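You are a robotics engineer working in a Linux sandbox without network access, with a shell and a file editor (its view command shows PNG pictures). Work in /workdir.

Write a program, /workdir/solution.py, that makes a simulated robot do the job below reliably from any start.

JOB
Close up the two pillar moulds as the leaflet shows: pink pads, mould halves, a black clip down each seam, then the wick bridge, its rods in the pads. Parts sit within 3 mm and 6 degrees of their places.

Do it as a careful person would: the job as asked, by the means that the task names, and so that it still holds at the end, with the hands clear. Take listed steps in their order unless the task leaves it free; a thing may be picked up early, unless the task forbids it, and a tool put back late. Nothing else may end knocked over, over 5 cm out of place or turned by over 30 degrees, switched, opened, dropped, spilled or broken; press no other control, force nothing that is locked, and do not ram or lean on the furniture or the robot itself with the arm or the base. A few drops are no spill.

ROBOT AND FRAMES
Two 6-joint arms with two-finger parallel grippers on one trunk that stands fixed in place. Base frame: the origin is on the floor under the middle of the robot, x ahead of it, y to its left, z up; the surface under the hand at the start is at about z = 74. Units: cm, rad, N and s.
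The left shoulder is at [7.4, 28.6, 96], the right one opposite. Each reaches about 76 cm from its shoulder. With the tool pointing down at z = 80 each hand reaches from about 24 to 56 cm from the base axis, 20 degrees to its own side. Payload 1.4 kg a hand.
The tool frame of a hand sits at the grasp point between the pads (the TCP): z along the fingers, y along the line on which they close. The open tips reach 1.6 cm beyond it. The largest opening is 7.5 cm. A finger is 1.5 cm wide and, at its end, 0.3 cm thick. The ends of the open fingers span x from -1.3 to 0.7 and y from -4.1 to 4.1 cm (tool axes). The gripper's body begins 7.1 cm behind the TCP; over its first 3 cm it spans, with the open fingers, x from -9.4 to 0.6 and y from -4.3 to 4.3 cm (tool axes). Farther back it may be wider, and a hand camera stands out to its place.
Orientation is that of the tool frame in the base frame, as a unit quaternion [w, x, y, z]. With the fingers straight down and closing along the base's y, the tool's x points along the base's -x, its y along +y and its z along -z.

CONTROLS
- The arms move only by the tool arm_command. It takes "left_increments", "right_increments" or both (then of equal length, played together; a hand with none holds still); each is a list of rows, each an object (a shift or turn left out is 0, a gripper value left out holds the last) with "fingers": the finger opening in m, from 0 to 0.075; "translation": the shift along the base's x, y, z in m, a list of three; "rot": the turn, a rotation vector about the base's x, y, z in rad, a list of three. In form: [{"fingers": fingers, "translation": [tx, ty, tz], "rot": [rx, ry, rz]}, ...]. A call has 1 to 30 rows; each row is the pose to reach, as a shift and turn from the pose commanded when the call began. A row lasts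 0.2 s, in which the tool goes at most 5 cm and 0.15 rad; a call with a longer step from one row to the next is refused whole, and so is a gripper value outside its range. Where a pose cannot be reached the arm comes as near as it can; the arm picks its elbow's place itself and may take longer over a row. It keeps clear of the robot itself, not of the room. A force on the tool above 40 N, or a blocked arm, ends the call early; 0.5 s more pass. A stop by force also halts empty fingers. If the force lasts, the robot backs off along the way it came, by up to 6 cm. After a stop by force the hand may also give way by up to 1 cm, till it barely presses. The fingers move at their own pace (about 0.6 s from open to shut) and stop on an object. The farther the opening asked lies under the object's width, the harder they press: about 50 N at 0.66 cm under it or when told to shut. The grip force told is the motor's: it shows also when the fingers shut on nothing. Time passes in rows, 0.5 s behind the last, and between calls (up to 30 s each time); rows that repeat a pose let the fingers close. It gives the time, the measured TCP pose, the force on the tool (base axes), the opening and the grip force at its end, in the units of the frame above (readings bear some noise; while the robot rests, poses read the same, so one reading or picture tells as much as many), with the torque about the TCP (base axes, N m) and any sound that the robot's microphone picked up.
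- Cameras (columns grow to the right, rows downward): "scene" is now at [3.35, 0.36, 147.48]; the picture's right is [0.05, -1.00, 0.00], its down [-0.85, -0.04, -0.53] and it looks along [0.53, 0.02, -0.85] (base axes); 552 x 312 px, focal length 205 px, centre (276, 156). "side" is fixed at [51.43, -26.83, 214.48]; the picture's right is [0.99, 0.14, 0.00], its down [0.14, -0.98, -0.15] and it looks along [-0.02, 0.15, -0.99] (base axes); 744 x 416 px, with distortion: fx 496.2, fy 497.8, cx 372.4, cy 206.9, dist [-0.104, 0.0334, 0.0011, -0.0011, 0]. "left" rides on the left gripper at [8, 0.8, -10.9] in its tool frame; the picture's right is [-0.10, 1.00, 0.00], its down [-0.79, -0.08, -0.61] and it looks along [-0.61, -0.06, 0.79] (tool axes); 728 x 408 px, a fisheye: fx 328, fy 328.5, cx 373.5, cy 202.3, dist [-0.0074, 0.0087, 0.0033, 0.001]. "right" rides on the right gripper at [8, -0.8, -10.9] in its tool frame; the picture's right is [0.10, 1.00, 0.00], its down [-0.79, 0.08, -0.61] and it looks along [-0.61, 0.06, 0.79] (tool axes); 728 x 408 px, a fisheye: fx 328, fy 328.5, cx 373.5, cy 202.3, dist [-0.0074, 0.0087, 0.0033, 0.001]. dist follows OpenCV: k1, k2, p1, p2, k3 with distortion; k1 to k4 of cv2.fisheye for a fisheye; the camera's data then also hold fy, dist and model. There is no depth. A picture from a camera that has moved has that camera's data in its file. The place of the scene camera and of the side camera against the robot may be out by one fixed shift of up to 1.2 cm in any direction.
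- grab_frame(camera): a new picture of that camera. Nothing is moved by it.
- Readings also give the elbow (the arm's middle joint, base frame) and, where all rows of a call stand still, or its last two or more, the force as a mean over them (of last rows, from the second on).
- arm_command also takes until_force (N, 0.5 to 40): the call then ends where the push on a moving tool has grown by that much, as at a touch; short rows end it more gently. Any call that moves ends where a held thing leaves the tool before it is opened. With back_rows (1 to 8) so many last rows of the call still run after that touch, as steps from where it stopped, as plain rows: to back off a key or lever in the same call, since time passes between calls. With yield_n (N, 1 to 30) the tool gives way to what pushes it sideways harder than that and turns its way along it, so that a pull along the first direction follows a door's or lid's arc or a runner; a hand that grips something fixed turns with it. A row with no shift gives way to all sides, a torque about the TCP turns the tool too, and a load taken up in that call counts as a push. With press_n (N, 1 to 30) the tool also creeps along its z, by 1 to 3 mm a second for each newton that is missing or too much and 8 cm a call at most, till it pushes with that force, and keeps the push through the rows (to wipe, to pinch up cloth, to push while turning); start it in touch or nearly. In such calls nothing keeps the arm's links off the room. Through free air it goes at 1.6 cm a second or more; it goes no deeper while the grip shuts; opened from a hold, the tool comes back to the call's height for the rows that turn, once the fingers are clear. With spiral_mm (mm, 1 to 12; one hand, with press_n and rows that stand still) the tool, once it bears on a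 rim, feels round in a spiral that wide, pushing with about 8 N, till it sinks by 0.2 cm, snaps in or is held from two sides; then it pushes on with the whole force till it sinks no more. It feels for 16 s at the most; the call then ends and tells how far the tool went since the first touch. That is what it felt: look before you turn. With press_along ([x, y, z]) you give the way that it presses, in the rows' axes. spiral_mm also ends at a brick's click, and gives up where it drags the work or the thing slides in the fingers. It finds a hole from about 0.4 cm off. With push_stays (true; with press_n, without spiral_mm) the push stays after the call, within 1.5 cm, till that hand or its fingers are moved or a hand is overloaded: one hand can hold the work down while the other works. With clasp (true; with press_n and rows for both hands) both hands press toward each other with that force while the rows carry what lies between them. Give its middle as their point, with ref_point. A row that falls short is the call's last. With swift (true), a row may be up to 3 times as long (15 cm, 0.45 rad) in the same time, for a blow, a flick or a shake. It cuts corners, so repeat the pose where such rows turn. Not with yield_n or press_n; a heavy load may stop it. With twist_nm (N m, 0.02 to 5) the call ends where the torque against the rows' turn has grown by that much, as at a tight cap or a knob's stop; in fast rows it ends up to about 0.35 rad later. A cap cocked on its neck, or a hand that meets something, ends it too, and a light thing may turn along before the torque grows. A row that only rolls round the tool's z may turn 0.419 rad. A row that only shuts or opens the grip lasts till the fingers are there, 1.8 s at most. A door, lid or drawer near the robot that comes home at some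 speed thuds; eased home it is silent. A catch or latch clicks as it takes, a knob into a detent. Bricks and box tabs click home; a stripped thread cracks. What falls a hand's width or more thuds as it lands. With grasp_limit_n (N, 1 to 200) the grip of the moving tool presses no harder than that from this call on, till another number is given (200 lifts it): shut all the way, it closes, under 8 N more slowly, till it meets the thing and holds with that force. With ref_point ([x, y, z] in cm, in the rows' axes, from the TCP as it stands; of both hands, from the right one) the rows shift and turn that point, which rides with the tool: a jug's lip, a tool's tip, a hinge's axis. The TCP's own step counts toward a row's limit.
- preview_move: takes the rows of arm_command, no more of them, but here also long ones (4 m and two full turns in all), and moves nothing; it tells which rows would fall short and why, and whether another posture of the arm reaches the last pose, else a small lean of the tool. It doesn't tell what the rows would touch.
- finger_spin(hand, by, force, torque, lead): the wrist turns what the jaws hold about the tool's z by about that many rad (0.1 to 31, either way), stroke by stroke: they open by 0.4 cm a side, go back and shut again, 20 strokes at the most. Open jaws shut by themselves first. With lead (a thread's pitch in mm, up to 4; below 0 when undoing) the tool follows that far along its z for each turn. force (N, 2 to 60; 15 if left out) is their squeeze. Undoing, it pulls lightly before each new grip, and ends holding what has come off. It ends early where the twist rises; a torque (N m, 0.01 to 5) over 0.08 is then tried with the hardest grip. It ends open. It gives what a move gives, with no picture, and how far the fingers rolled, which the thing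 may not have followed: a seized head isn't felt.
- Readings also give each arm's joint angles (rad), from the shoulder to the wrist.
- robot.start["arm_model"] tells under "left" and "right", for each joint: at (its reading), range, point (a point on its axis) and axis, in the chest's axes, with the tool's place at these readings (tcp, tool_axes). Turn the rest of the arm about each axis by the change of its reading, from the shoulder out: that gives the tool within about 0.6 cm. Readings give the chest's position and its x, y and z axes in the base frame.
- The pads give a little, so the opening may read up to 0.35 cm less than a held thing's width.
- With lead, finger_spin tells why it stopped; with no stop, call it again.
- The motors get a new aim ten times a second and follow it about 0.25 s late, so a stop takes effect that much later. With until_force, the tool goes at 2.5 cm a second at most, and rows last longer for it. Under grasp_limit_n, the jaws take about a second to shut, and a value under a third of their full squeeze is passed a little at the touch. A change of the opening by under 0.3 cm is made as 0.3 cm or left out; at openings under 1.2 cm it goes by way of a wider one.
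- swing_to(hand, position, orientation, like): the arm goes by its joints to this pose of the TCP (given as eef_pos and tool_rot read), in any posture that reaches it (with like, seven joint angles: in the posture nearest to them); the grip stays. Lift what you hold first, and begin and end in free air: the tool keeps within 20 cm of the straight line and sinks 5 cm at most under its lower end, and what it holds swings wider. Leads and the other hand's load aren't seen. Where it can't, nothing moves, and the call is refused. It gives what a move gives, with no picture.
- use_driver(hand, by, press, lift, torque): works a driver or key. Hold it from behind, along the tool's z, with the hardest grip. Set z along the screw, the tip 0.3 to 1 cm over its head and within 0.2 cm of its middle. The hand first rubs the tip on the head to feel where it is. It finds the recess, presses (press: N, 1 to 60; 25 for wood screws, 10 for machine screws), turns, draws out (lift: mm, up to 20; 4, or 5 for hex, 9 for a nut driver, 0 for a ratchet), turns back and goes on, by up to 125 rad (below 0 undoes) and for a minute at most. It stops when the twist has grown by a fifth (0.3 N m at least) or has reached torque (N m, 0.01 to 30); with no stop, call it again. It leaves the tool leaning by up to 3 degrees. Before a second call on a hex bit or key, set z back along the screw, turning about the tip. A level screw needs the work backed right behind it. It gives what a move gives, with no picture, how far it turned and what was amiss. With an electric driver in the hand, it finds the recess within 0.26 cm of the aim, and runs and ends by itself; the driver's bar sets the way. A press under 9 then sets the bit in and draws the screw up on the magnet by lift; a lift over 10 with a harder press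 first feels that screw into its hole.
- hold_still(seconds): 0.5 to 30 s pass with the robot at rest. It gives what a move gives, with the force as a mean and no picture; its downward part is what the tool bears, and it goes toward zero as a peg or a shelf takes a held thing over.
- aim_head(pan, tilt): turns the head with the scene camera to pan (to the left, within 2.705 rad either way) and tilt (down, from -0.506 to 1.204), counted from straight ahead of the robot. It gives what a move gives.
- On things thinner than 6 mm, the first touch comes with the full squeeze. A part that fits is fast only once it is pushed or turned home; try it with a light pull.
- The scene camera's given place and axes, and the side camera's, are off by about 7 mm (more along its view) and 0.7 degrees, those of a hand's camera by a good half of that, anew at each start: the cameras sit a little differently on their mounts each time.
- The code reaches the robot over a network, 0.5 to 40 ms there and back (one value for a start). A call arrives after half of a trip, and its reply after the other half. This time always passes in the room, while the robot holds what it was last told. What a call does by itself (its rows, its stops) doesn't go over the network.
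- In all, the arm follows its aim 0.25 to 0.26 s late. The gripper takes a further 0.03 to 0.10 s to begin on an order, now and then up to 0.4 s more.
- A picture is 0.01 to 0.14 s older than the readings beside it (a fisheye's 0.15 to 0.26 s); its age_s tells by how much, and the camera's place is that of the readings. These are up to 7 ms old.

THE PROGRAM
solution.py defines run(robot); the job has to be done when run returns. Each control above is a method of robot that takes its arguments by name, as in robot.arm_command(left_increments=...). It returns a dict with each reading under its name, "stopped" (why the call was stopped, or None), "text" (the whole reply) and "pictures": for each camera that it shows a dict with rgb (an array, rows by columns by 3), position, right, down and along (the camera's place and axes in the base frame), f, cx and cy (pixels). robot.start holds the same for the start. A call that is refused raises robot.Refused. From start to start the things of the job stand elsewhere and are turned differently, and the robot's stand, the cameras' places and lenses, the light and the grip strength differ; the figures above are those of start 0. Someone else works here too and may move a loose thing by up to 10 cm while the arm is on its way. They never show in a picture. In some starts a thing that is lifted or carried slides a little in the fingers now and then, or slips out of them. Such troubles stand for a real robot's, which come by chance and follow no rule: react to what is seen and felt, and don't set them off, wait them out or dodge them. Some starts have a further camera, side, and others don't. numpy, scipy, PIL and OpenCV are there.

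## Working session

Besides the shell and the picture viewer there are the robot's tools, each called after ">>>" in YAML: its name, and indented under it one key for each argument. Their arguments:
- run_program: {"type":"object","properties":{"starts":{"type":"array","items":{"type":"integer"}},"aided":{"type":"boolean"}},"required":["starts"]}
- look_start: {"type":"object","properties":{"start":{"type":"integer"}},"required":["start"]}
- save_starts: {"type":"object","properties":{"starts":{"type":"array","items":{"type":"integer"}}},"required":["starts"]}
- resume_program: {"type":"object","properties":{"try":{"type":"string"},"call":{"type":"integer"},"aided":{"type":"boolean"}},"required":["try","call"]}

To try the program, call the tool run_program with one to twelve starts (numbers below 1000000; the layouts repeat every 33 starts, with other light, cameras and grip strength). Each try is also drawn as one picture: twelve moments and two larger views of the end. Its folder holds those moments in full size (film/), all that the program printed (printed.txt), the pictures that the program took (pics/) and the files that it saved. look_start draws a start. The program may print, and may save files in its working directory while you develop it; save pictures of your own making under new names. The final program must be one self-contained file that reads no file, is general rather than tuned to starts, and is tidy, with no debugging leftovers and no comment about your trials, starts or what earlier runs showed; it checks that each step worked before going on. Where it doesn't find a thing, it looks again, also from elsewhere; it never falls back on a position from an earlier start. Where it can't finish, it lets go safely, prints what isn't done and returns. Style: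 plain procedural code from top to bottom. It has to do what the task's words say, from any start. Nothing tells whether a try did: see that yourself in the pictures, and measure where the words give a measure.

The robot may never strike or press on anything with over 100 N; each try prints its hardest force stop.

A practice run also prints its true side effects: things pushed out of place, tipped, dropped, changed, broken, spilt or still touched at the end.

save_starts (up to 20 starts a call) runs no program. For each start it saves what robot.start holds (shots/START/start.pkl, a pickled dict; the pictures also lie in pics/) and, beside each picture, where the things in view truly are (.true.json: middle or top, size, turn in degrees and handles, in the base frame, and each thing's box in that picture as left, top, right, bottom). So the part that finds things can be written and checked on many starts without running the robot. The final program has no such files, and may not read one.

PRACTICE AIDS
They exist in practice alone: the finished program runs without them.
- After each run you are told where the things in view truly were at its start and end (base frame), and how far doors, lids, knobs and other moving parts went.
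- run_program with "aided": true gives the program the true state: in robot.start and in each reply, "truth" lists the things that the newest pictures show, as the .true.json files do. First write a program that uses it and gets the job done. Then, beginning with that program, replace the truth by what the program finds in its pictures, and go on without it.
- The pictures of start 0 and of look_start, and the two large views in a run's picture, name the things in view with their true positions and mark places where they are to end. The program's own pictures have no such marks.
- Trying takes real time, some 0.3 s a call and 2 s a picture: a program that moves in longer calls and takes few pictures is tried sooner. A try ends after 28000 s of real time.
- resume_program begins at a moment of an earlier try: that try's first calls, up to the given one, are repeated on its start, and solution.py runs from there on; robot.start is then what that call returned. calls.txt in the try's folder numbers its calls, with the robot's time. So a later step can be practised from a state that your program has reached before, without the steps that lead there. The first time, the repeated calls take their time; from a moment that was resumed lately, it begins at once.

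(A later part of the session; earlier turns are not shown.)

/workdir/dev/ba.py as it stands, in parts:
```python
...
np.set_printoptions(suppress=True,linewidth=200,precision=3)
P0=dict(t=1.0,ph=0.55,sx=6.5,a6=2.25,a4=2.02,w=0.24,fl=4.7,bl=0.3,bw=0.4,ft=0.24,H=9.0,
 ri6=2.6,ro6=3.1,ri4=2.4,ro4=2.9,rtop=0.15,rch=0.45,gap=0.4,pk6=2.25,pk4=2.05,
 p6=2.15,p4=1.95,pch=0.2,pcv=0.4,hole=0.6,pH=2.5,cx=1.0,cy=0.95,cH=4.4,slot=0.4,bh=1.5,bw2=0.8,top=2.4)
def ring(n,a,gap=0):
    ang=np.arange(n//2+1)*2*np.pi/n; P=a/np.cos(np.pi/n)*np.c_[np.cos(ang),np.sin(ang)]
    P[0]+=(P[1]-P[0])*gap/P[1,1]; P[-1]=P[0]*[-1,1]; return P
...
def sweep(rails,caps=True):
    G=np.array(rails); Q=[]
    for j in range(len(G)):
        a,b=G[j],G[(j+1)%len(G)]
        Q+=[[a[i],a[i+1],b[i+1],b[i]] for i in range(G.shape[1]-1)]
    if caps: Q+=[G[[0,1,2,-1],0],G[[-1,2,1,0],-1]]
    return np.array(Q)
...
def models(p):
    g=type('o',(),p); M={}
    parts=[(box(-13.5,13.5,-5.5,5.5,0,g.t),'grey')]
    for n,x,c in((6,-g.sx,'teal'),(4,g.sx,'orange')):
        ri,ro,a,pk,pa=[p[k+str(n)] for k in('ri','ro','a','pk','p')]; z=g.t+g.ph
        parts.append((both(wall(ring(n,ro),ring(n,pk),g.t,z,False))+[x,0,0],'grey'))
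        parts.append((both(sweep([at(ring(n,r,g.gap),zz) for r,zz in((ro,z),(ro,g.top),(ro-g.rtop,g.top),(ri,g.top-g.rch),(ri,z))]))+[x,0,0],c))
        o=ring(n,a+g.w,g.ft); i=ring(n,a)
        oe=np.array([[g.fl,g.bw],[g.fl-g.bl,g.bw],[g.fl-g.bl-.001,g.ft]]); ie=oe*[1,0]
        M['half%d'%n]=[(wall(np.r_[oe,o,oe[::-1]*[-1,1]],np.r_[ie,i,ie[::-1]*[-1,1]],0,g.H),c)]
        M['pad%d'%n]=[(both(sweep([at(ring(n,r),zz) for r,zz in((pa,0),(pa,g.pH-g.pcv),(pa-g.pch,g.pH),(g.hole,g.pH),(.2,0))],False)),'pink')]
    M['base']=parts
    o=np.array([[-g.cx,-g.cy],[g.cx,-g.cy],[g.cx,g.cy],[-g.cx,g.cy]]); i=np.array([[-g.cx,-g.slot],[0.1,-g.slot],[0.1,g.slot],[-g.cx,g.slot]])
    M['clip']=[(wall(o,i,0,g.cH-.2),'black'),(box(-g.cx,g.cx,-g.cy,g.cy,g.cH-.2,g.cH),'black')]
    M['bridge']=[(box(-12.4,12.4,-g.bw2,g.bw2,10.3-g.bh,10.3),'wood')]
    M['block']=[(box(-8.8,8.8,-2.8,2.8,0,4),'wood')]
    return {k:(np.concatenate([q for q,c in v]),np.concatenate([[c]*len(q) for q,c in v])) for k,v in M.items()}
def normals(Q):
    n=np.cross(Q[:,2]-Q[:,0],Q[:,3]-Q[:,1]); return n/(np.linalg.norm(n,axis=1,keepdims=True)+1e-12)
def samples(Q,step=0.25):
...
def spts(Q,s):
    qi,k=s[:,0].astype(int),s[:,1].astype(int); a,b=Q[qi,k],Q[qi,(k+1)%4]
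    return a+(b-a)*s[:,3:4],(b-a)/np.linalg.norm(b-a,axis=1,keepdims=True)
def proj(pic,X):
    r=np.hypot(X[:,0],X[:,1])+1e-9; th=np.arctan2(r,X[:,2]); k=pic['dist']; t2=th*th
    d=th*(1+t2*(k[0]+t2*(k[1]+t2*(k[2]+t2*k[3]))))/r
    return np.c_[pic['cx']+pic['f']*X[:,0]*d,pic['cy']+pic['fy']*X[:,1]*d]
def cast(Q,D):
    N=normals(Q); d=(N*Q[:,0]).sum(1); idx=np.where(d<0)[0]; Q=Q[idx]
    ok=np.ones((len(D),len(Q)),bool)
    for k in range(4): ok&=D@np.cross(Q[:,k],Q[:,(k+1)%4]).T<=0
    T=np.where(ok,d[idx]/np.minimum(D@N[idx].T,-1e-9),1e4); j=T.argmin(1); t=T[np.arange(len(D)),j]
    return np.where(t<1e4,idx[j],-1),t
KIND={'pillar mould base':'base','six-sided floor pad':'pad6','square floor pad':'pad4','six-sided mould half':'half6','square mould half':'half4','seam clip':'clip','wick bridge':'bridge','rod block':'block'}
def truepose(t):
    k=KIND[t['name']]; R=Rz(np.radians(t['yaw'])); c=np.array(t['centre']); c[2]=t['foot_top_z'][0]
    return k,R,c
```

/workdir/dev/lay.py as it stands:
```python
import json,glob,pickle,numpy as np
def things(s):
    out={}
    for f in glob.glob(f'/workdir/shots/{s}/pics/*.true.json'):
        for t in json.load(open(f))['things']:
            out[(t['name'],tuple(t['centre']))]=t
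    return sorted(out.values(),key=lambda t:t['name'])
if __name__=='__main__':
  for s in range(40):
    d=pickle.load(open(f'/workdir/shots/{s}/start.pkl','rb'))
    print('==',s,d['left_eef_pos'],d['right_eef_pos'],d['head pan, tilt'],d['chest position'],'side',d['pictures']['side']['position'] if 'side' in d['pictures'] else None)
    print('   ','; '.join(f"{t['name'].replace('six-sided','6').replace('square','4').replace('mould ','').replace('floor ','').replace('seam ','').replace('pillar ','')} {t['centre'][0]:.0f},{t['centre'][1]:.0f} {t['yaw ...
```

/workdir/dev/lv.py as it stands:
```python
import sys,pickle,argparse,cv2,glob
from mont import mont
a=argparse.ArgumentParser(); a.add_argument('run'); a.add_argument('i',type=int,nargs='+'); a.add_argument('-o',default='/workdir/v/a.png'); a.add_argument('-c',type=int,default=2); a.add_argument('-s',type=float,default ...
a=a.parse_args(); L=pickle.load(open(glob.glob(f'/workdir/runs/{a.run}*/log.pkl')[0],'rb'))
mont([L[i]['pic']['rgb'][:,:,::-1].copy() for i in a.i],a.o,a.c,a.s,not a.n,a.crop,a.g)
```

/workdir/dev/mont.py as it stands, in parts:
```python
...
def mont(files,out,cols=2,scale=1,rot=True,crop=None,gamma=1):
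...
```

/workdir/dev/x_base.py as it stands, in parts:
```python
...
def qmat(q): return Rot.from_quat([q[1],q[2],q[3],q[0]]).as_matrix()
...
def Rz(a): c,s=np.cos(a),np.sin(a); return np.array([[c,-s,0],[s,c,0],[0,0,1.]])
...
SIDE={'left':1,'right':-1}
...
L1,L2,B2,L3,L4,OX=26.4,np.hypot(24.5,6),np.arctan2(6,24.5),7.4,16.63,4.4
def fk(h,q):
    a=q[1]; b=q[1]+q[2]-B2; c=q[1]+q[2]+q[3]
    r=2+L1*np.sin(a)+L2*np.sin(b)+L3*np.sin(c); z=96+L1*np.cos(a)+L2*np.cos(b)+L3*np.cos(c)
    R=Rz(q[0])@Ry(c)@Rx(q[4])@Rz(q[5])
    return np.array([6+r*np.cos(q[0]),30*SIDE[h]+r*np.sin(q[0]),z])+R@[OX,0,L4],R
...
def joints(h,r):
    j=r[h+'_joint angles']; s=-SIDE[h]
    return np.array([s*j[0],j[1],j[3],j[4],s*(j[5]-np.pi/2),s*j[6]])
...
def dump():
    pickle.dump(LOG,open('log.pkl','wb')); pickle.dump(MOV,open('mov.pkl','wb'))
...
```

View /workdir/v/a.png

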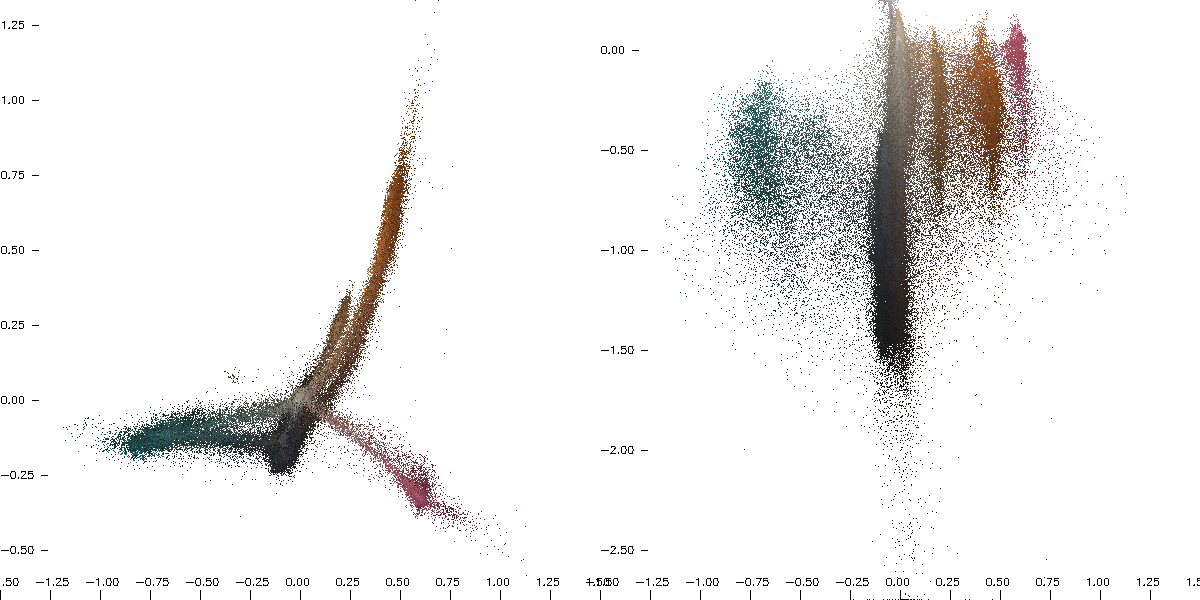

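```bash
cd /workdir; cat >> dev/ba.py <<'E'
CL=['teal','orange','pink','wood','dark']; CI={'teal':0,'orange':1,'pink':2,'wood':3,'grey':4,'black':4}
def sg(x): return 0.5+0.5*np.tanh(x/2)
GAM=1.0
def prep(pic):
    rgb=pic['rgb'].astype(np.float32); sm=cv2.GaussianBlur(rgb,(0,0),0.7)
    px=sm[::4,::4].reshape(-1,3); f=np.log(px+4); ok=(abs(f[:,0]-f[:,1]-.1)<.09)&(abs(f[:,1]-f[:,2]-.15)<.08)&(px[:,0]>90)
    px=px[ok]; ref=np.median(px[px[:,1]>np.median(px[:,1])],0)
    f=np.log((sm+4)/(ref+4)); a=f[...,0]-f[...,1]; b=f[...,1]-f[...,2]; l=f.max(2)
    teal=sg((-a-.35)/.07); pink=sg((a-b-.45)/.08)*sg((a-.2)/.04); orange=sg((a-.28)/.03)*sg((b-.1)/.05)
    wood=sg((a+b-.24)/.04)*sg((.28-a)/.02)*sg((b-a+.06)/.02); dark=sg((-l-.45)/.08)*sg((a+.33)/.06)*sg((.17-a)/.04)
    pic['P']=np.dstack([teal,orange,pink,wood,dark]).astype(np.float32); pic['im']=(cv2.GaussianBlur((rgb/ref)**GAM,(0,0),0.5)).astype(np.float32)
def gmask(pic):
    d=(pic['P'][...,4]>.5).astype(np.uint8); d[:135]=0; d[:,:120]=0; d[:,620:]=0
    m=np.zeros_like(d); cv2.fillPoly(m,[np.array([[272,135],[312,135],[315,320],[445,320],[445,135],[480,135],[610,290],[600,408],[130,408],[135,300]])],1)
    return m
def look(img,uv): return cv2.remap(img,uv[...,0].astype(np.float32),uv[...,1].astype(np.float32),cv2.INTER_CUBIC if img.ndim==3 else cv2.INTER_LINEAR,borderMode=cv2.BORDER_REPLICATE)
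def visible(pic,C,c0,objs,M,SM):
    Q=np.concatenate([(M[k][0]@R.T+c-c0)@C.T for k,R,c in objs]); mat=np.r_[np.concatenate([[CI[m] for m in M[k][1]] for k,R,c in objs]),-1]
    N=np.r_[normals(Q),[[0,0,0]]]
    X=[];T=[];O=[];I=[]
    for j,(k,R,c) in enumerate(objs):
        x,t=spts(M[k][0],SM[k]); X.append((x@R.T+c-c0)@C.T); T.append(t@R.T@C.T); O.append(np.full(len(x),j)); I.append(np.arange(len(x)))
    X,T,O,I=map(np.concatenate,(X,T,O,I)); uv=proj(pic,X); d=np.linalg.norm(X,axis=1)
    ok=(uv[:,1]>4)&(uv[:,1]<403)&(np.hypot(uv[:,0]-373,uv[:,1]-202)<340)&(I%np.ceil(d/25)==0)
    ok[ok]=pic['gm'][uv[ok,1].astype(int),uv[ok,0].astype(int)]==0
    X,T,O,I,uv,d=[v[ok] for v in(X,T,O,I,uv,d)]; D=X/d[:,None]; n=np.cross(D,T); s=np.linalg.norm(n,axis=1); n/=s[:,None]
    f=[cast(Q,D+n*o/328) for o in(-2.5,-.3,.3,2.5)]
    front=np.minimum(f[1][1],f[2][1]); A,B=mat[f[1][0]],mat[f[2][0]]
    ok=(abs(front-d)<.25)&(s>.3)&((A!=B)|((N[f[1][0]]*N[f[2][0]]).sum(1)<.9))
    clean=(abs(N[f[0][0]]-N[f[1][0]]).sum(1)<.1)&(abs(N[f[3][0]]-N[f[2][0]]).sum(1)<.1)&(mat[f[0][0]]==A)&(mat[f[3][0]]==B)
    ok&=clean|((A!=B)&(mat[f[0][0]]==A)&(mat[f[3][0]]==B))
    nu=proj(pic,D+n*1e-3)-uv; tu=proj(pic,X+T*1e-2)-uv; n2=np.c_[tu[:,1],-tu[:,0]]; n2*=np.sign((n2*nu).sum(1))[:,None]; n2/=np.linalg.norm(n2,axis=1,keepdims=True)
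    return {k:v[ok] for k,v in dict(X=X@C+c0,O=O,I=I,uv=uv,n=n2,A=A,B=B,clean=clean).items()}
def match(pic,V,rng):
    st=.5; s=np.arange(-rng-2,rng+2.1,st); uv=V['uv'][:,None]+s[None,:,None]*V['n'][:,None]; t=V['n'][:,None,::-1]*[1,-1]
    prof=(look(pic['im'],uv)+look(pic['im'],uv+t)+look(pic['im'],uv-t))/3
    g=np.linalg.norm(prof[:,5:-3]-prof[:,3:-5],axis=2)
    P=np.stack([look(np.ascontiguousarray(pic['P'][...,c]),uv) for c in range(5)]); r=np.arange(len(uv)); A,B=V['A'],V['B']
    PA=np.where(A[:,None]<0,1-P[B,r],P[A,r]); PB=np.where(B[:,None]<0,1-P[A,r],P[B,r])
    gate=PA[:,:-8]*PB[:,8:]; s=s[4:-4]
    pk=np.zeros_like(g,bool); pk[:,1:-1]=(g[:,1:-1]>=g[:,:-2])&(g[:,1:-1]>g[:,2:])
    sc=g*gate*pk*np.exp(-.5*(s/rng)**2)*(gate>.25); j=sc.argmax(1).clip(1,len(s)-2)
    off=s[j]+st*.5*(g[r,j-1]-g[r,j+1])/np.minimum(g[r,j-1]-2*g[r,j]+g[r,j+1],-1e-6)
    ok=(sc[r,j]>.025)&((A!=B)|(rng<5))
    return off,ok
def campose(e): return Rot.from_rotvec(e['x'][3:]).as_matrix().T@e['C0'],e['c0']+e['x'][:3]
def align(e,objs,M,SM,sched):
    pic=e['pic']
    for rng in sched:
        V=visible(pic,*campose(e),objs,M,SM)
        if len(V['uv'])<20: return 0,0
        off,ok=match(pic,V,rng); tgt=(V['uv']+off[:,None]*V['n'])[ok]; X=V['X'][ok]; n=V['n'][ok]
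        def res(x):
            C,c=campose(dict(e,x=x)); return np.r_[((proj(pic,(X-c)@C.T)-tgt)*n).sum(1),x[:3]*rng/3]
        e['x']=least_squares(res,e['x'],loss='cauchy',f_scale=rng/4,max_nfev=8).x
    return len(ok),(ok&(abs(off)<1.5)).mean()
def draw(e,objs,M,SM,sc=2):
    pic=e['pic']; V=visible(pic,*campose(e),objs,M,SM); off,ok=match(pic,V,3)
    im=cv2.resize((255*(pic['rgb'][:,:,::-1]/255.)**.7).astype(np.uint8),None,fx=sc,fy=sc,interpolation=cv2.INTER_CUBIC)
    for u,o,k in zip(V['uv'],off,ok): cv2.circle(im,tuple(((u+.5)*sc*16-8).astype(int).tolist()),16,(0,255,0) if k and abs(o)<1 else (0,255,255) if k else (0,0,255),-1,cv2.LINE_AA,4)
    return im
def trueobjs(s):
    objs=[]
    for t in things(s):
        if t['name'] not in KIND: continue
        k,R,c=truepose(t)
        if 'half' in k: c=c-R@[0,t['size'][1]/2,0]
        objs.append((k,R,c))
    return objs
def entry(pic):
    prep(pic); pic['gm']=gmask(pic); U,_,Vt=np.linalg.svd(np.array([pic['right'],pic['down'],pic['along']]))
    return dict(pic=pic,C0=U@Vt,c0=np.array(pic['position']),x=np.zeros(6))
E
cat > dev/t.py <<'E'
exec(open('/workdir/dev/ba.py').read())
L=pickle.load(open('runs/005_start0/log.pkl','rb'))[:23]+pickle.load(open('runs/004_start0/log.pkl','rb'))[:8]+pickle.load(open('runs/005_start0/log.pkl','rb'))[38:40]
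P=dict(P0); M=models(P); SM={k:samples(v[0]) for k,v in M.items()}; objs0=trueobjs(0); objs=objs0
E=[]
for i,l in enumerate(L):
    e=entry(l['pic']); e['l']=l; e['i']=i; r=align(e,objs,M,SM,[30,25,20,12,8,5,3])
    if r[0]>100 and r[1]>.35: E.append(e)
    else: print('drop',i,r)
keys=[k for k in P if k not in('H','fl','top')]; ox=np.zeros((len(objs),6))
def mk(ox): return [(k,Rot.from_rotvec(x[3:]).as_matrix()@R,c+x[:3]) for (k,R,c),x in zip(objs0,ox)]
def world(M,objs): return [spts(M[k][0],SM[k])[0]@R.T+c for k,R,c in objs]
start=np.cumsum([0]+[len(SM[k]) for k,R,c in objs])
for rng in [8,6,4.5,4.5,4,3,3,2,2,2]:
    for e in E:
        V=visible(e['pic'],*campose(e),objs,M,SM); off,ok=match(e['pic'],V,rng)
        if rng<4: ok&=V['clean']
        e['tgt']=(V['uv']+off[:,None]*V['n'])[ok]; e['n']=V['n'][ok]; e['id']=(start[V['O']]+V['I'])[ok]
        e['sg']=np.sign((look(e['pic']['im'],(e['tgt']+2*e['n'])[None])-look(e['pic']['im'],(e['tgt']-2*e['n'])[None])).sum(2))[0]*(V['A']!=V['B'])[ok]
    def res(W,dx=np.zeros(6)):
        W=np.concatenate(W); out=[]
        for e in E:
            C,c=campose(dict(e,x=e['x']+dx)); out.append(((proj(e['pic'],(W[e['id']]-c)@C.T)-e['tgt'])*e['n']).sum(1))
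        return np.concatenate(out)
    W=world(M,objs); r=res(W); J=[]; pr=[]; cur=[]
    for k in keys: J.append((res(world(models(dict(P,**{k:P[k]+1e-3})),objs))-r)/1e-3); pr.append(.3); cur.append(P[k]-P0[k])
    for j in range(len(objs)):
        for a in range(6):
            o=ox.copy(); o[j,a]+=1e-4; J.append((res(world(M,mk(o)))-r)/1e-4); cur.append(ox[j,a]); pr.append([.03,.03,.003,.0003,.0003,.005][a] if objs[j][0]!='bridge' else [.3,.3,.1,.05,.02,.02][a])
    eid=np.concatenate([np.full(len(e['id']),i) for i,e in enumerate(E)]); Jc=[(res(W,np.eye(6)[a]*1e-4)-r)/1e-4 for a in range(6)]
    for i,e in enumerate(E):
        for a in range(6): J.append(Jc[a]*(eid==i)); pr.append(10); cur.append(0)
    for cam in('left','right'): J.append(np.concatenate([e['sg']*(e['l']['cam']==cam) for e in E])); pr.append(1); cur.append(0)
    J=np.array(J).T; pr=np.array(pr); dx=np.zeros(len(pr))
    for it in range(5):
        w=0.3/(1+((r+J@dx)/(rng/5))**2); Hh=J.T@(J*w[:,None])+np.diag(pr**-2.); dx=-np.linalg.solve(Hh,J.T@(w*r)+np.array(cur)/pr**2)
    for k,d in zip(keys,dx): P[k]+=d
    n=len(keys); ox+=dx[n:n+ox.size].reshape(-1,6)
    for i,e in enumerate(E): e['x']+=dx[n+ox.size+6*i:][:6]
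    M=models(P); objs=mk(ox); print(rng,len(r),np.median(abs(r)),dx[-2:])
sd=np.sqrt(np.diag(np.linalg.inv(Hh))); print('  '.join(f'{k}={P[k]:.3f}({s*1000:.0f})' for k,s in zip(keys,sd)))
for (k,R,c),x in zip(objs,ox): print(k,R.T@x[:3],np.degrees(x[3:]))
pickle.dump((P,E,objs),open('dev/ba.pkl','wb'))
mont([draw(e,objs,M,SM,2)[:440,300:1160] for e in E if e['i'] in(2,6,7,13)],'v/a.png')
E
time python3 dev/t.py
```

```text
drop 25 (70, np.float64(0.9714285714285714))
drop 26 (67, np.float64(1.0))
8 10858 0.5357596240937805 [-0.082 -0.191]
6 11331 0.23851679265497305 [-0.106 -0.194]
4.5 18152 0.26702667772770716 [-0.141 -0.23 ]
4.5 18251 0.260997414588932 [-0.142 -0.235]
4 18204 0.2562318518757697 [-0.147 -0.238]
3 16670 0.23966722190381068 [-0.152 -0.221]
3 16690 0.23633414506914927 [-0.154 -0.223]
2 16485 0.2309323996305642 [-0.163 -0.228]
2 16463 0.23188537359237998 [-0.168 -0.233]
2 16450 0.23197261244059486 [-0.167 -0.232]
t=0.996(7)  ph=0.656(8)  sx=6.810(7)  a6=2.190(7)  a4=1.988(8)  w=0.293(8)  bl=0.343(139)  bw=0.475(9)  ft=0.274(12)  ri6=2.596(6)  ro6=3.173(6)  ri4=2.389(7)  ro4=2.969(6)  rtop=0.578(6)  rch=-0.001(7)  gap=0.392(10)  pk6=2.240(9)  pk4=2.044(13)  p6=2.149(13)  p4=1.972(14)  pch=0.148(14)  pcv=0.211(19)  hole=0.629(22)  pH=2.508(16)  cx=0.987(10)  cy=0.931(11)  cH=4.375(21)  slot=0.400(45)  bh=1.283(12)  bw2=0.786(7)
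base [ 0.031 -0.02  -0.001] [0.001 0.002 0.226]
block [0.006 0.007 0.001] [ 0.     0.001 -0.175]
clip [-0.024  0.001  0.   ] [ 0.    -0.    -0.015]
clip [-0.029  0.022  0.   ] [ 0.    -0.    -0.011]
clip [ 0.008 -0.024 -0.   ] [-0.     0.    -0.007]
clip [-0.001  0.002 -0.   ] [ 0.    -0.     0.012]
pad6 [0.037 0.004 0.   ] [ 0.     0.001 -0.016]
half6 [-0.021 -0.04  -0.   ] [-0.001 -0.001 -0.206]
half6 [-0.019  0.001 -0.   ] [-0.001  0.    -0.164]
pad4 [0.018 0.013 0.   ] [-0.     0.     0.053]
half4 [-0.021 -0.015 -0.   ] [-0.    -0.    -0.273]
half4 [-0.024 -0.001 -0.   ] [ 0.001  0.001 -0.105]
bridge [-0.048  0.163 -0.069] [ 0.157 -0.098 -0.199]
real	0m33.815s
user	0m56.129s
sys	0m2.611s
```

View /workdir/v/a.png

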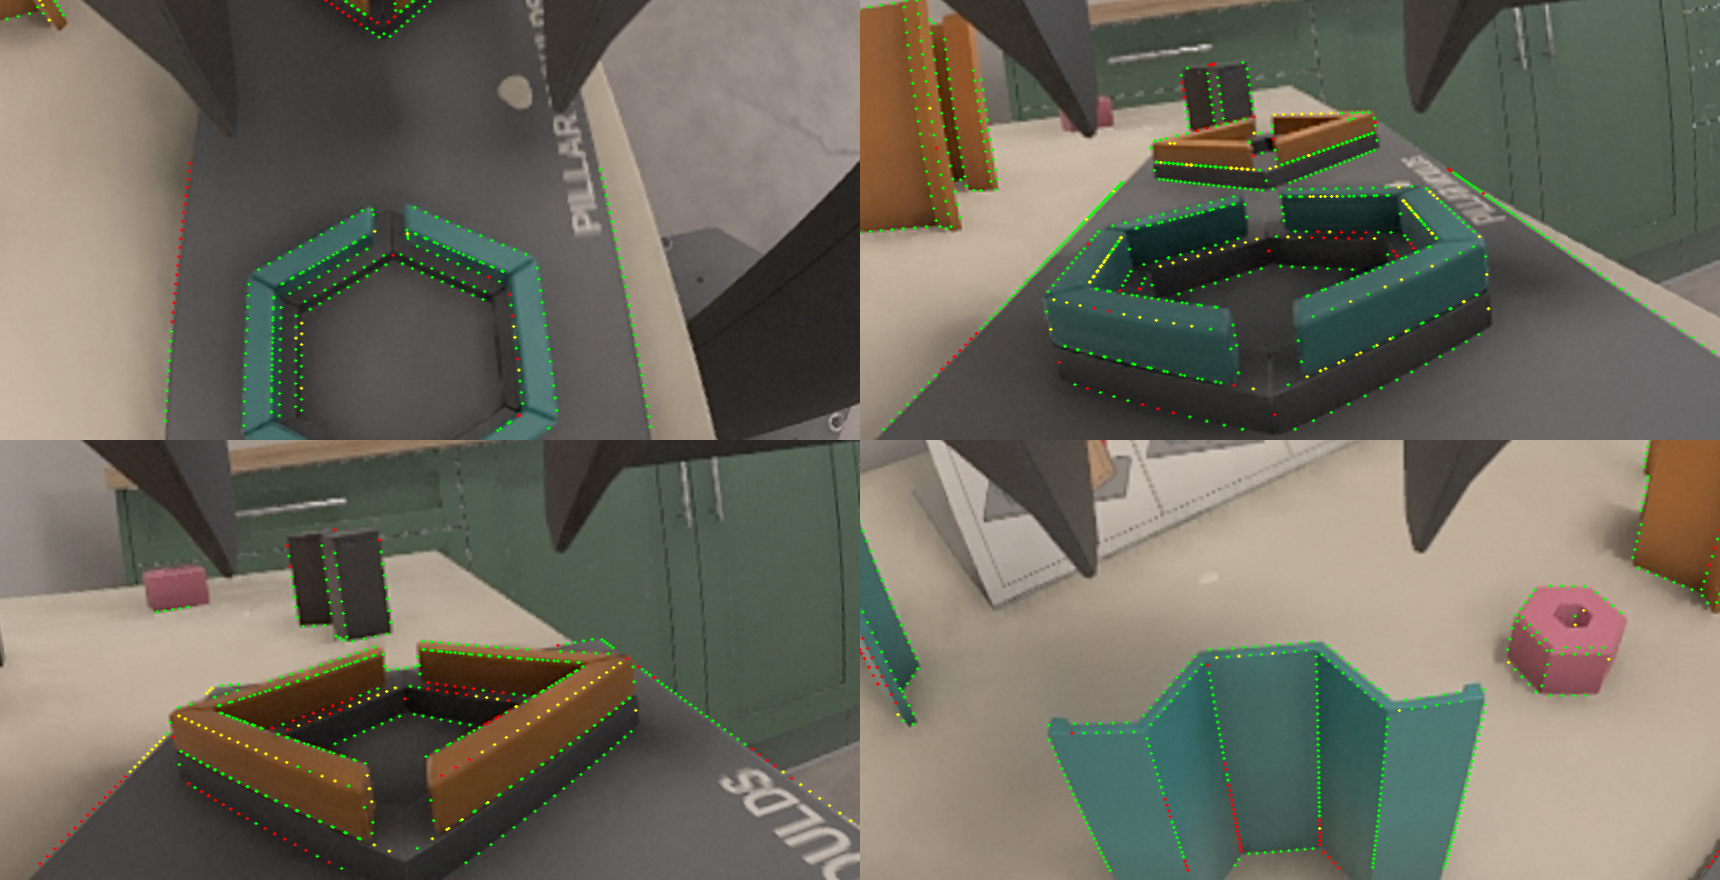

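```bash
cd /workdir
sed -i 's/^GAM=1.0/GAM=2.0/; s/g=np.linalg.norm(prof\[:,5:-3\]-prof\[:,3:-5\],axis=2)/g=np.linalg.norm(prof[:,5:-3]-prof[:,3:-5],axis=2)\/np.sqrt(prof.mean((1,2)))[:,None]\/2/' dev/ba.py
python3 - <<'E'
import re
s=open('/workdir/dev/ba.py').read()
a=s.index('P0=dict('); b=s.index('def ring')
s=s[:a]+'''P0=dict(t=1.0,ph=0.6,sx=6.8,a6=2.2,a4=2.0,w=0.3,fl=4.7,bl=0.3,bw=0.5,ft=0.3,H=9.0,
 ri6=2.6,ro6=3.2,ri4=2.4,ro4=3.0,rtop=0.1,rch=0.1,gap=0.4,pk6=2.25,pk4=2.05,
 p6=2.15,p4=1.95,pch=0.15,pcv=0.2,hole=0.6,pH=2.5,cx=1.0,cy=0.95,cH=4.4,slot=0.4,bh=1.3,bw2=0.8,top=2.4,fl6=4.7,fl4=4.7)
'''+s[b:]
s=s.replace("((ro,z),(ro,g.top),(ro-g.rtop,g.top),(ri,g.top-g.rch),(ri,z))","((ro,z),(ro,g.top-g.rch),(ro-g.rtop,g.top),(ri+g.rtop,g.top),(ri,g.top-g.rch),(ri,z))").replace("o=ring(n,a+g.w,g.ft);","g.fl=p['fl%d'%n]; o=ring(n,a+g.w,g.ft);").replace("[G[[0,1,2,-1],0],G[[-1,2,1,0],-1]]","[G[[0,1,-2,-1],0],G[[-1,-2,1,0],-1]]")
open('/workdir/dev/ba.py','w').write(s)
E
cp dev/t.py dev/ba_run.py; python3 dev/ba_run.py | sed -n '12,13p'; cat > dev/t.py <<'E'
exec(open('/workdir/dev/ba.py').read())
P,E,objs=pickle.load(open('dev/ba.pkl','rb'))
for e in E:
    h=e['l']['cam']; r=e['l']['read']; q=joints(h,r); p=np.array(r[h+'_eef_pos']); R=qmat(r[h+'_tool_rot'])
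    dR=Rot.from_rotvec(e['x'][3:]).as_matrix(); pt=e['c0']+e['x'][:3]+dR@(p-e['c0'])
    print(h[0],np.round(q,1),'tcp w',np.round(pt-p,2),'tool',np.round(R.T@(pt-p),2),'rot arm',np.round(np.degrees(Rz(-q[0])@e['x'][3:]),1),'tool',np.round(np.degrees(R.T@e['x'][3:]),1))
E
python3 dev/t.py
```

```text
2 17387 0.17629037797448766 [-0.006  0.021]
t=0.980(7)  ph=0.667(8)  sx=6.809(6)  a6=2.191(7)  a4=1.993(8)  w=0.286(8)  bl=0.411(210)  bw=0.468(9)  ft=0.274(12)  ri6=2.604(5)  ro6=3.171(6)  ri4=2.400(6)  ro4=2.968(5)  rtop=-0.001(4)  rch=0.002(6)  gap=0.415(11)  pk6=2.239(9)  pk4=2.039(11)  p6=2.144(12)  p4=1.966(14)  pch=0.148(14)  pcv=0.207(18)  hole=0.643(22)  pH=2.502(16)  cx=0.991(10)  cy=0.935(11)  cH=4.381(21)  slot=0.440(45)  bh=1.284(12)  bw2=0.783(7)  fl6=4.683(11)  fl4=4.700(13)
l [-0.8  1.   0.9  1.3  0.  -0.8] tcp w [-0.79 -1.63  0.53] tool [ 0.79 -1.63 -0.52] rot arm [-1.1 -2.7 -1.2] tool [ 2.6 -1.2  1.2]
l [-1.   1.   0.8  1.3 -0.   0.6] tcp w [-1.52 -0.99  0.66] tool [-1.02 -1.5  -0.66] rot arm [-3.3 -0.8  1. ] tool [ 2.2 -2.5 -1.1]
l [-0.9  0.9  1.3  1.  -0.   0.7] tcp w [-1.53 -1.06  0.69] tool [-1.1 -1.5 -0.7] rot arm [-3.2 -0.4  1.4] tool [ 2.2 -2.4 -1.4]
l [-1.   0.6  1.8  0.7 -0.   1.6] tcp w [-1.4  -0.37  1.38] tool [-1.39 -0.43 -1.38] rot arm [-2.1  2.1  1.7] tool [ 2.  -2.2 -1.7]
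l [-0.8  1.   1.1  1.  -0.   0. ] tcp w [-1.25 -1.4   0.43] tool [-0.14 -1.87 -0.43] rot arm [-2.8 -1.8  0.5] tool [ 2.7 -1.9 -0.5]
l [-0.7  0.6  2.   0.2  0.5  0.8] tcp w [-0.47 -0.38  1.1 ] tool [-0.94 -0.47 -0.69] rot arm [-2.2  0.1  2.7] tool [-0.3 -1.7 -3.1]
l [-0.6  0.6  2.2 -0.2  0.7  0.8] tcp w [-0.06 -0.06  1.11] tool [-0.9  -0.06 -0.65] rot arm [-1.5 -0.2  3.2] tool [-2.1 -1.4 -2.5]
l [-0.9  0.8  1.8 -0.2  0.6  0.5] tcp w [-0.42 -0.09  1.11] tool [-0.94 -0.41 -0.61] rot arm [-2.  -0.8  2.7] tool [-1.5 -2.  -2.4]
l [-0.9  0.8  1.5  0.3  0.4  0.6] tcp w [-0.65 -0.42  1.09] tool [-0.99 -0.64 -0.64] rot arm [-2.5 -0.7  2.2] tool [-0.  -2.2 -2.6]
l [-1.1  1.   1.   1.1  0.   1.5] tcp w [-1.44 -0.49  1.14] tool [-1.5  -0.32 -1.13] rot arm [-2.7  1.2  1.7] tool [ 1.5 -2.5 -1.8]
l [-0.6  0.9  1.1  1.2  0.   1.5] tcp w [-1.31 -0.14  1.27] tool [-0.78 -1.07 -1.26] rot arm [-1.4  2.7  1.8] tool [ 2.8 -1.3 -1.8]
l [-0.5  0.9  1.1  1.2 -0.   1.6] tcp w [-1.44 -0.18  1.12] tool [-0.88 -1.17 -1.11] rot arm [-1.3  2.8  1.9] tool [ 2.8 -1.3 -1.9]
l [-0.2  1.1  0.7  1.4 -0.  -1.2] tcp w [-0.01 -1.07  0.44] tool [ 0.9  -0.58 -0.44] rot arm [-1.6 -2.5 -2. ] tool [2.9 0.5 2. ]
l [-0.3  0.8  1.3  0.7  0.1  0.2] tcp w [-1.09 -0.62  0.57] tool [ 0.32 -1.11 -0.76] rot arm [-3.3  0.2  0.8] tool [ 2.7 -0.5 -2. ]
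l [-0.3  0.4  2.   0.1  0.2  0.2] tcp w [-0.97 -0.41  0.93] tool [-0.13 -0.87 -1.09] rot arm [-3.3 -0.1  1.3] tool [ 1.6 -1.  -3. ]
l [-0.8  0.8  1.4  0.2 -0.  -0. ] tcp w [-1.34 -0.61  0.98] tool [-0.27 -1.33 -1.13] rot arm [-2.9 -1.7  0.3] tool [ 1.8 -1.6 -2.4]
l [ 0.2  0.7  1.1  1.3 -0.  -1. ] tcp w [ 0.04 -0.89  0.2 ] tool [ 0.82 -0.35 -0.21] rot arm [-3.2 -1.6 -2. ] tool [3.1 1.9 2. ]
l [-0.1  0.5  1.6  1.  -0.4 -1.3] tcp w [ 0.56 -1.04  0.61] tool [ 0.49 -0.88 -0.87] rot arm [-1.2 -1.4 -3.1] tool [2.7 0.8 2.3]
l [-0.3  0.5  1.7  0.9 -0.8 -1.6] tcp w [ 0.77 -1.5   0.65] tool [ 0.35 -1.25 -1.26] rot arm [-0.3  0.  -3.7] tool [2.6 0.3 2.7]
l [0.1 0.6 1.3 1.3 0.3 2. ] tcp w [-0.67  0.53  0.96] tool [-0.02 -0.81 -0.99] rot arm [2.  2.  2.6] tool [ 1.8  1.1 -3.3]
r [ 0.1  0.6  1.4  0.8 -0.4 -1. ] tcp w [-0.21 -0.47 -1.09] tool [ 0.97 -0.01  0.71] rot arm [-0.4  2.1  3.2] tool [-2.9  1.5 -2.1]
r [-0.   0.8  1.2  1.1 -0.   1.6] tcp w [ 0.7  -0.04 -0.41] tool [-0.03  0.7   0.42] rot arm [ 3.3 -2.2 -1.9] tool [-2.2  3.3  1.9]
r [ 0.1  0.3  2.   0.8  0.  -1.2] tcp w [-0.24 -0.93 -1.35] tool [ 0.95 -0.07  1.35] rot arm [-1.6  3.2  2.5] tool [-2.3  2.7 -2.5]
r [ 0.2  0.2  1.6  1.4 -0.   0.2] tcp w [ 0.4   0.29 -0.04] tool [-0.4   0.29  0.04] rot arm [3.9 0.8 1.4] tool [-3.6  1.7 -1.4]
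r [0.3 0.3 1.6 0.5 0.1 0.1] tcp w [ 0.03 -0.87 -0.3 ] tool [ 0.3  -0.86  0.12] rot arm [5.6 0.2 1.1] tool [-4.8  0.9  3. ]
r [0.5 1.  1.  0.3 0.3 0.2] tcp w [ 1.46 -2.96 -1.27] tool [ 0.55 -3.19  1.42] rot arm [ 4.8  0.4 -0.4] tool [-2.2  1.9  3.8]
r [0.5 1.  0.7 0.6 0.3 0.2] tcp w [ 1.38 -2.16 -2.19] tool [ 1.26 -2.4   2.01] rot arm [ 5.1  0.7 -0.4] tool [-2.3  2.3  3.9]
r [0.5 1.  0.5 1.4 0.1 0.4] tcp w [ 0.36 -0.59 -0.89] tool [-0.09 -0.65  0.91] rot arm [ 4.9 -1.3  0.1] tool [-4.9  0.8  1.3]
r [0.5 0.6 1.5 0.8 0.1 0.5] tcp w [ 2.62 -0.18  1.65] tool [-2.85 -0.25 -1.2 ] rot arm [1.2 1.6 1.4] tool [-0.5  2.  -1.3]
r [-0.2  0.9  1.1  1.2  0.  -0.7] tcp w [-0.32 -0.19 -1.04] tool [ 0.37 -0.03  1.04] rot arm [-0.9  3.5  2.6] tool [-1.4  3.3 -2.6]
r [-0.2  1.   1.2  0.9  0.  -0.7] tcp w [-0.37 -0.14 -0.93] tool [0.39 0.03 0.93] rot arm [-0.7  3.5  2.8] tool [-1.7  3.2 -2.8]
```

```bash
cd /workdir; cat > dev/t.py <<'E'
exec(open('/workdir/dev/ba.py').read())
P,E,objs=pickle.load(open('dev/ba.pkl','rb'))
def grav(h,q):
    def U(q):
        p,R=fk(h,q); W=p-R@[OX,0,L4]
        e=L1*np.cos(q[1]); f=e+L2*np.cos(q[1]+q[2]-B2)
        return (1.5*e/2+1.0*(e+f)/2+0.5*(f+W[2])/2+0.4*W[2]+0.7*(W+R@[0,0,6])[2])*.0981
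    return np.array([(U(q)-U(q+1e-4*d))/1e-4 for d in np.eye(6)])
for h in('left','right'):
  EE=[e for e in E if e['l']['cam']==h and e['i'] not in(18,24,25,26,27,28,30)]
  for mode in range(3 if h=='left' else 2):
    def res(x):
        out=[]
        for e in EE:
            r=e['l']['read']; q=joints(h,r); p0=np.array(r[h+'_eef_pos']); R0=qmat(r[h+'_tool_rot'])
            dR=Rot.from_rotvec(e['x'][3:]).as_matrix(); pt=e['c0']+e['x'][:3]+dR@(p0-e['c0'])
            g=grav(h,q); dq=x[6:12]*(mode>0)+(x[12:18]*g+x[18:24]*np.tanh(g/.05))*(mode>1)
            p,R=fk(h,q+dq); p=p+R@x[:3]; R=R@Rot.from_rotvec(x[3:6]).as_matrix()
            out.append(np.r_[(p-pt)*10,np.degrees(Rot.from_matrix(R@(dR@R0).T).as_rotvec())*5])
        return np.r_[np.ravel(out),x[:3]/.5,x[3:6]/.05,x[6:12]/.015,x[12:18]/[.003,.003,.003,.03,.03,.03],x[18:]/.005]
    s=least_squares(res,np.zeros(24)); r=s.fun[:-24].reshape(-1,6)
    print(h,mode,'rms mm/deg',r.std(0)/[1,1,1,5,5,5],'\n  ',s.x[:3],np.degrees(s.x[3:6]),np.degrees(s.x[6:12]),np.degrees(s.x[12:]) if mode>1 else '')
E
python3 dev/t.py; python3 dev/lv.py 005 38 22 41 25 -n --crop 120 100 620 408 -s 1.6 -g 0.5
```

```text
left 0 rms mm/deg [5.39  3.851 3.267 1.08  0.743 2.094] 
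   [-0.399 -0.903 -0.792] [ 1.655 -1.107 -1.255] [0. 0. 0. 0. 0. 0.] 
left 1 rms mm/deg [4.514 3.769 3.609 1.083 0.904 2.158] 
   [-0.136 -0.58  -0.573] [ 1.194 -0.801 -1.497] [-0.536 -0.351 -0.113  0.236  0.677 -0.266] 
left 2 rms mm/deg [2.343 3.706 3.203 1.04  0.484 1.872] 
   [-0.344 -0.635 -0.532] [ 1.674 -1.358 -1.715] [-0.712 -0.451 -3.365  0.094  0.763 -0.298] [ 0.    -0.024  0.877 -1.198  9.391 -0.    -0.    -0.05  -0.374  0.312  1.072  0.   ]
right 0 rms mm/deg [3.411 3.271 4.045 1.357 0.605 1.699] 
   [0.329 0.026 0.772] [-2.727  2.386 -1.185] [0. 0. 0. 0. 0. 0.] 
right 1 rms mm/deg [1.221 2.956 3.891 1.208 0.735 1.712] 
   [0.445 0.302 0.241] [-2.735  2.82  -1.717] [-0.675  0.523  0.375 -1.489 -0.273 -0.086] 
```

View /workdir/v/a.png

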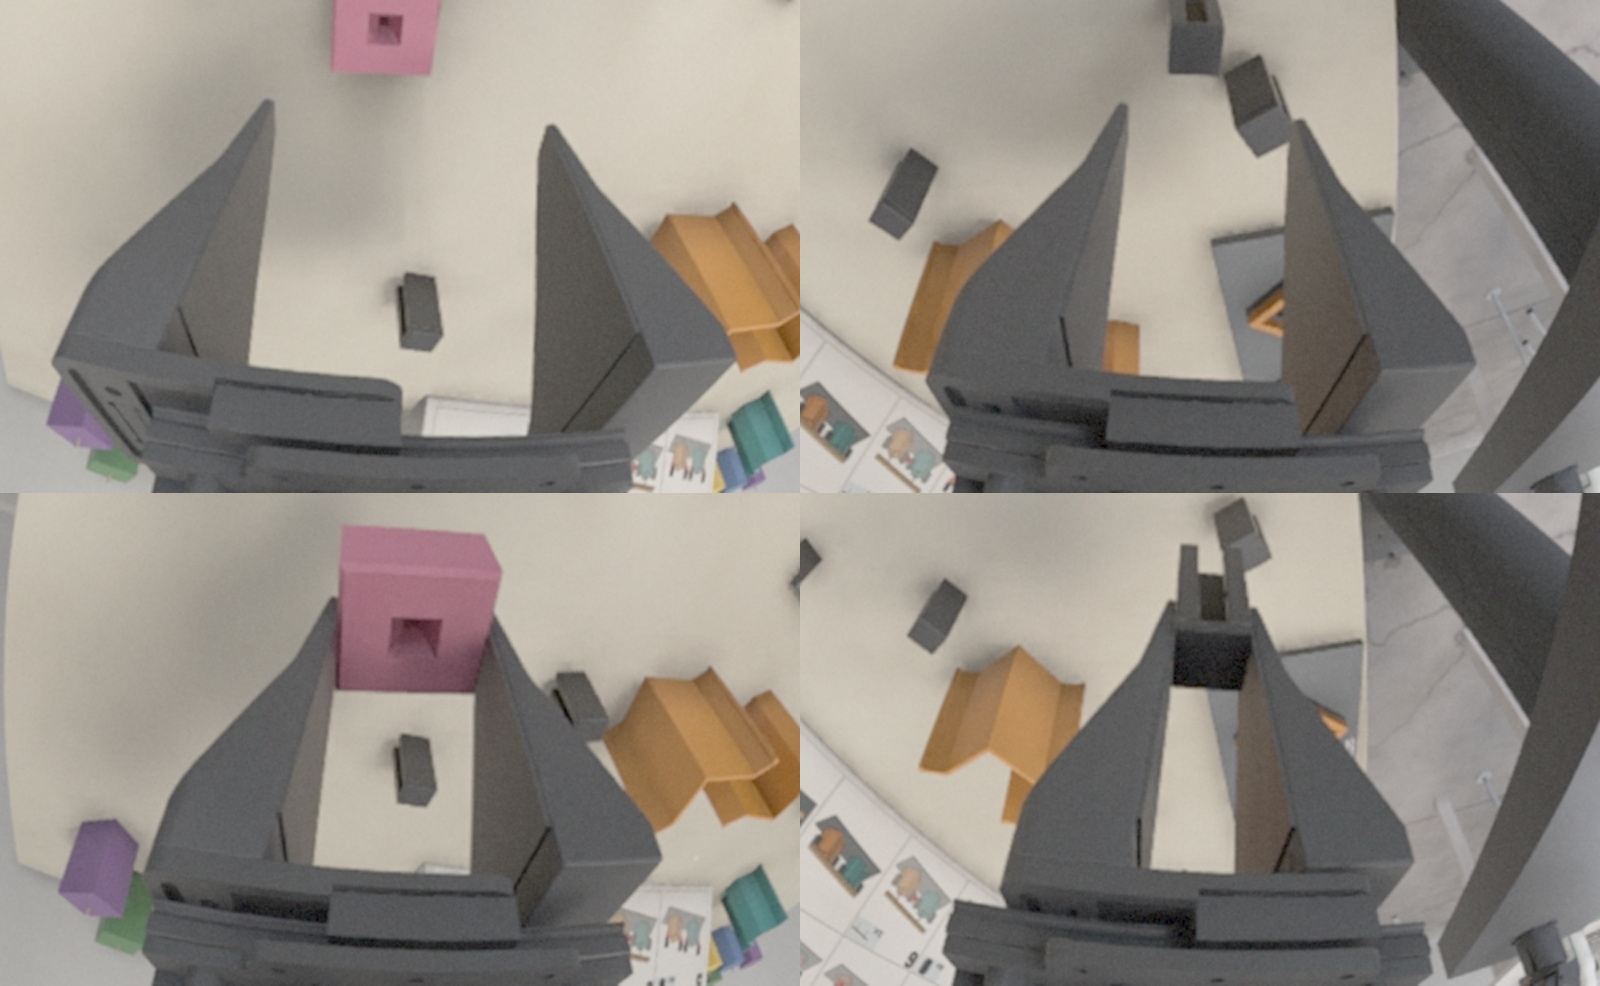

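```bash
cd /workdir; cat > dev/fing.py <<'E'
exec(open('/workdir/dev/ba.py').read())
def mount(h):
    s=SIDE[h]; a=np.array([-0.6085,-0.0608*s,0.7912]); a/=np.linalg.norm(a); r=np.array([-0.0995*s,0.995,0]); r/=np.linalg.norm(r)
    return np.array([r,np.cross(a,r),a]),np.array([8,.8*s,-10.9])
I=[]; mm={'left':[],'right':[]}
for s in range(40):
    d=pickle.load(open(f'/workdir/shots/{s}/start.pkl','rb'))
    for h in SIDE:
        pic=d['pictures'][h]; I.append(dict(pic=pic,h=h,w=7.5,m=2*s+(h=='right')))
        R=qmat(d[h+'_tool_rot']); mm[h].append(np.r_[R.T@(pic['position']-d[h+'_eef_pos']),R.T@pic['right'],R.T@pic['along']])
for h in SIDE: print(np.array2string(np.mean(mm[h],0),precision=4))
L=pickle.load(open('/workdir/runs/005_start0/log.pkl','rb'))
for i in(22,23,24,25,38,39,40,41,20,21,0,10,12,16): I.append(dict(pic=L[i]['pic'],h=L[i]['cam'],w={1.84:1.9,3.88:3.9,7.51:7.5}.get(L[i]['read'][L[i]['cam']+'_gripper_width'],4.5),m=int(L[i]['cam']=='right')))
for e in I: prep(e['pic'])
C,c=mount('right')
def ray(u):
    x=(np.array(u)-[373.5,202.3])/328; t=np.linalg.norm(x); return C.T@np.r_[x/t*np.sin(t),np.cos(t)]
def tri(a,b):
    m=np.array([1,-1,1]); t=np.linalg.lstsq(np.c_[ray(a)*m,-ray(b)],c-c*m,rcond=None)[0]; return c+t[1]*ray(b)
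def onx(u,x): r=ray(u); return c+r*(x-c[0])/r[0]
for a,b in [((287,163),(467,178)),((254,203),(494,216)),((182,270),(556,281)),((153,323),(581,325))]: print(onx(a,.5),onx(b,.5))
V0=np.array([[.3,.15,1.6],[.5,.4,0],[.5,.6,-1.5],[.5,2.2,-5],[.5,2.4,-6.8],[-.6,0,1.6],[-1.3,0,0],[-3,0,-3],[-5,0,-5]])
SEG=[(0,1),(1,2),(2,3),(3,4),(5,6),(6,7),(0,5)]
def pts(V,e,x):
    C,c=mount(e['h']); C=C@Rot.from_rotvec(x[3:]).as_matrix().T; out=[];tan=[];sgn=[]
    s=np.linspace(.1,.9,7)[:,None]
    for sd in(1,-1):
        W=(V+[0,e['w']/2,0])*[1,sd,1]
        for k,(a,b) in enumerate(SEG): out.append(W[a]+(W[b]-W[a])*s); tan.append(np.tile((W[b]-W[a])*(sd if k<4 else -sd),(7,1)))
        out.append(np.tile((W[0]+[W[0,0],sd*e['w']/2,W[0,2]])/2,(3,1))); tan.append(np.tile([0,1.,0],(3,1)))
    X=np.concatenate(out)-c-x[:3]; uv=proj(e['pic'],X@C.T); t=proj(e['pic'],(X+np.concatenate(tan)*1e-3)@C.T)-uv; t/=np.linalg.norm(t,axis=1,keepdims=True)
    return uv,t[:,::-1]*[1,-1]
V=V0.copy(); X=np.zeros((80,6)); sv=np.tile([.5,.5,.5],(9,1)); sv[5:,1]=.02; sv[[0,1,5,6,7],2]=.01; sv[:5,0]=.2
for rng in(20,15,10,8,6,4,3,2,2,2):
    H=np.diag(np.r_[sv.ravel(),np.tile([.23]*3+[.004]*3,80)]**-2.); g=H@np.r_[(V-V0).ravel(),X.ravel()]; rr=[]
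    for e in I:
        x=X[e['m']]; uv,n=pts(V,e,x); off,ok=match(e['pic'],dict(uv=uv,n=n,A=np.full(len(uv),4),B=np.full(len(uv),-1)),rng)
        J=np.array([((pts(V+1e-4*d.reshape(9,3),e,x)[0]-uv)*n).sum(1) for d in np.eye(27)]+[((pts(V,e,x+1e-4*d)[0]-uv)*n).sum(1) for d in np.eye(6)]).T/1e-4
        w=ok/(1+(off/(rng/4))**2)*(2/rng)**2; idx=np.r_[:27,27+6*e['m']+np.arange(6)]; H[np.ix_(idx,idx)]+=J.T@(J*w[:,None]); g[idx]-=J.T@(w*off); rr+=list(off[ok])
    dx=-np.linalg.solve(H,g); V+=dx[:27].reshape(9,3); X+=dx[27:].reshape(80,6)
print(len(rr),np.median(np.abs(rr)));print(V); print(X[::2].mean(0),X[1::2].mean(0),X.std(0)); print(np.sort(np.linalg.norm(X[:,:3],axis=1))[::8]); print(X[:2])
pickle.dump((V,X),open('/workdir/dev/fing.pkl','wb'))
ims=[]
for e in (I[4],I[83]):
    im=cv2.resize(e['pic']['rgb'][:,:,::-1],None,fx=2,fy=2)
    for u in pts(V,e,X[e['m']])[0]: cv2.circle(im,(int(u[0]*2+1),int(u[1]*2+1)),1,(0,255,0),-1)
    ims.append(im[280:720,280:1200])
mont(ims,'/workdir/v/a.png',rot=False,scale=.9)
E
python3 dev/fing.py
```

```text
[  8.0219   0.7769 -10.9501  -0.0976   0.9952  -0.0001  -0.6088  -0.0596   0.7911]
[  7.9993  -0.7771 -10.9048   0.097    0.9953   0.0003  -0.6089   0.0591   0.791 ]
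[ 0.5   -3.849  1.171] [0.5   4.211 1.203]
[ 0.5   -4.485 -1.761] [ 0.5    4.75  -1.418]
[ 0.5   -5.924 -5.283] [ 0.5    6.25  -4.758]
[ 0.5   -6.075 -7.29 ] [ 0.5    6.514 -6.619]
7159 0.24344199895858765
[[ 0.69   0.16   1.602]
 [ 0.731  0.459  0.004]
 [ 0.646  0.724 -1.203]
 [ 0.884  2.145 -5.275]
 [ 0.955  2.08  -6.869]
 [-0.232 -0.04   1.602]
 [-1.805 -0.02   0.001]
 [-4.066  0.067 -2.999]
 [-5.     0.    -5.   ]]
[-0.022  0.029 -0.094 -0.     0.     0.   ] [-0.024  0.086 -0.038 -0.001 -0.001 -0.001] [0.314 0.233 0.35  0.003 0.002 0.001]
[0.129 0.214 0.271 0.327 0.396 0.453 0.509 0.603 0.69  0.818]
[[ 0.086 -0.358 -0.73   0.002 -0.     0.001]
 [-0.085 -0.107  0.43   0.     0.003 -0.002]]
```

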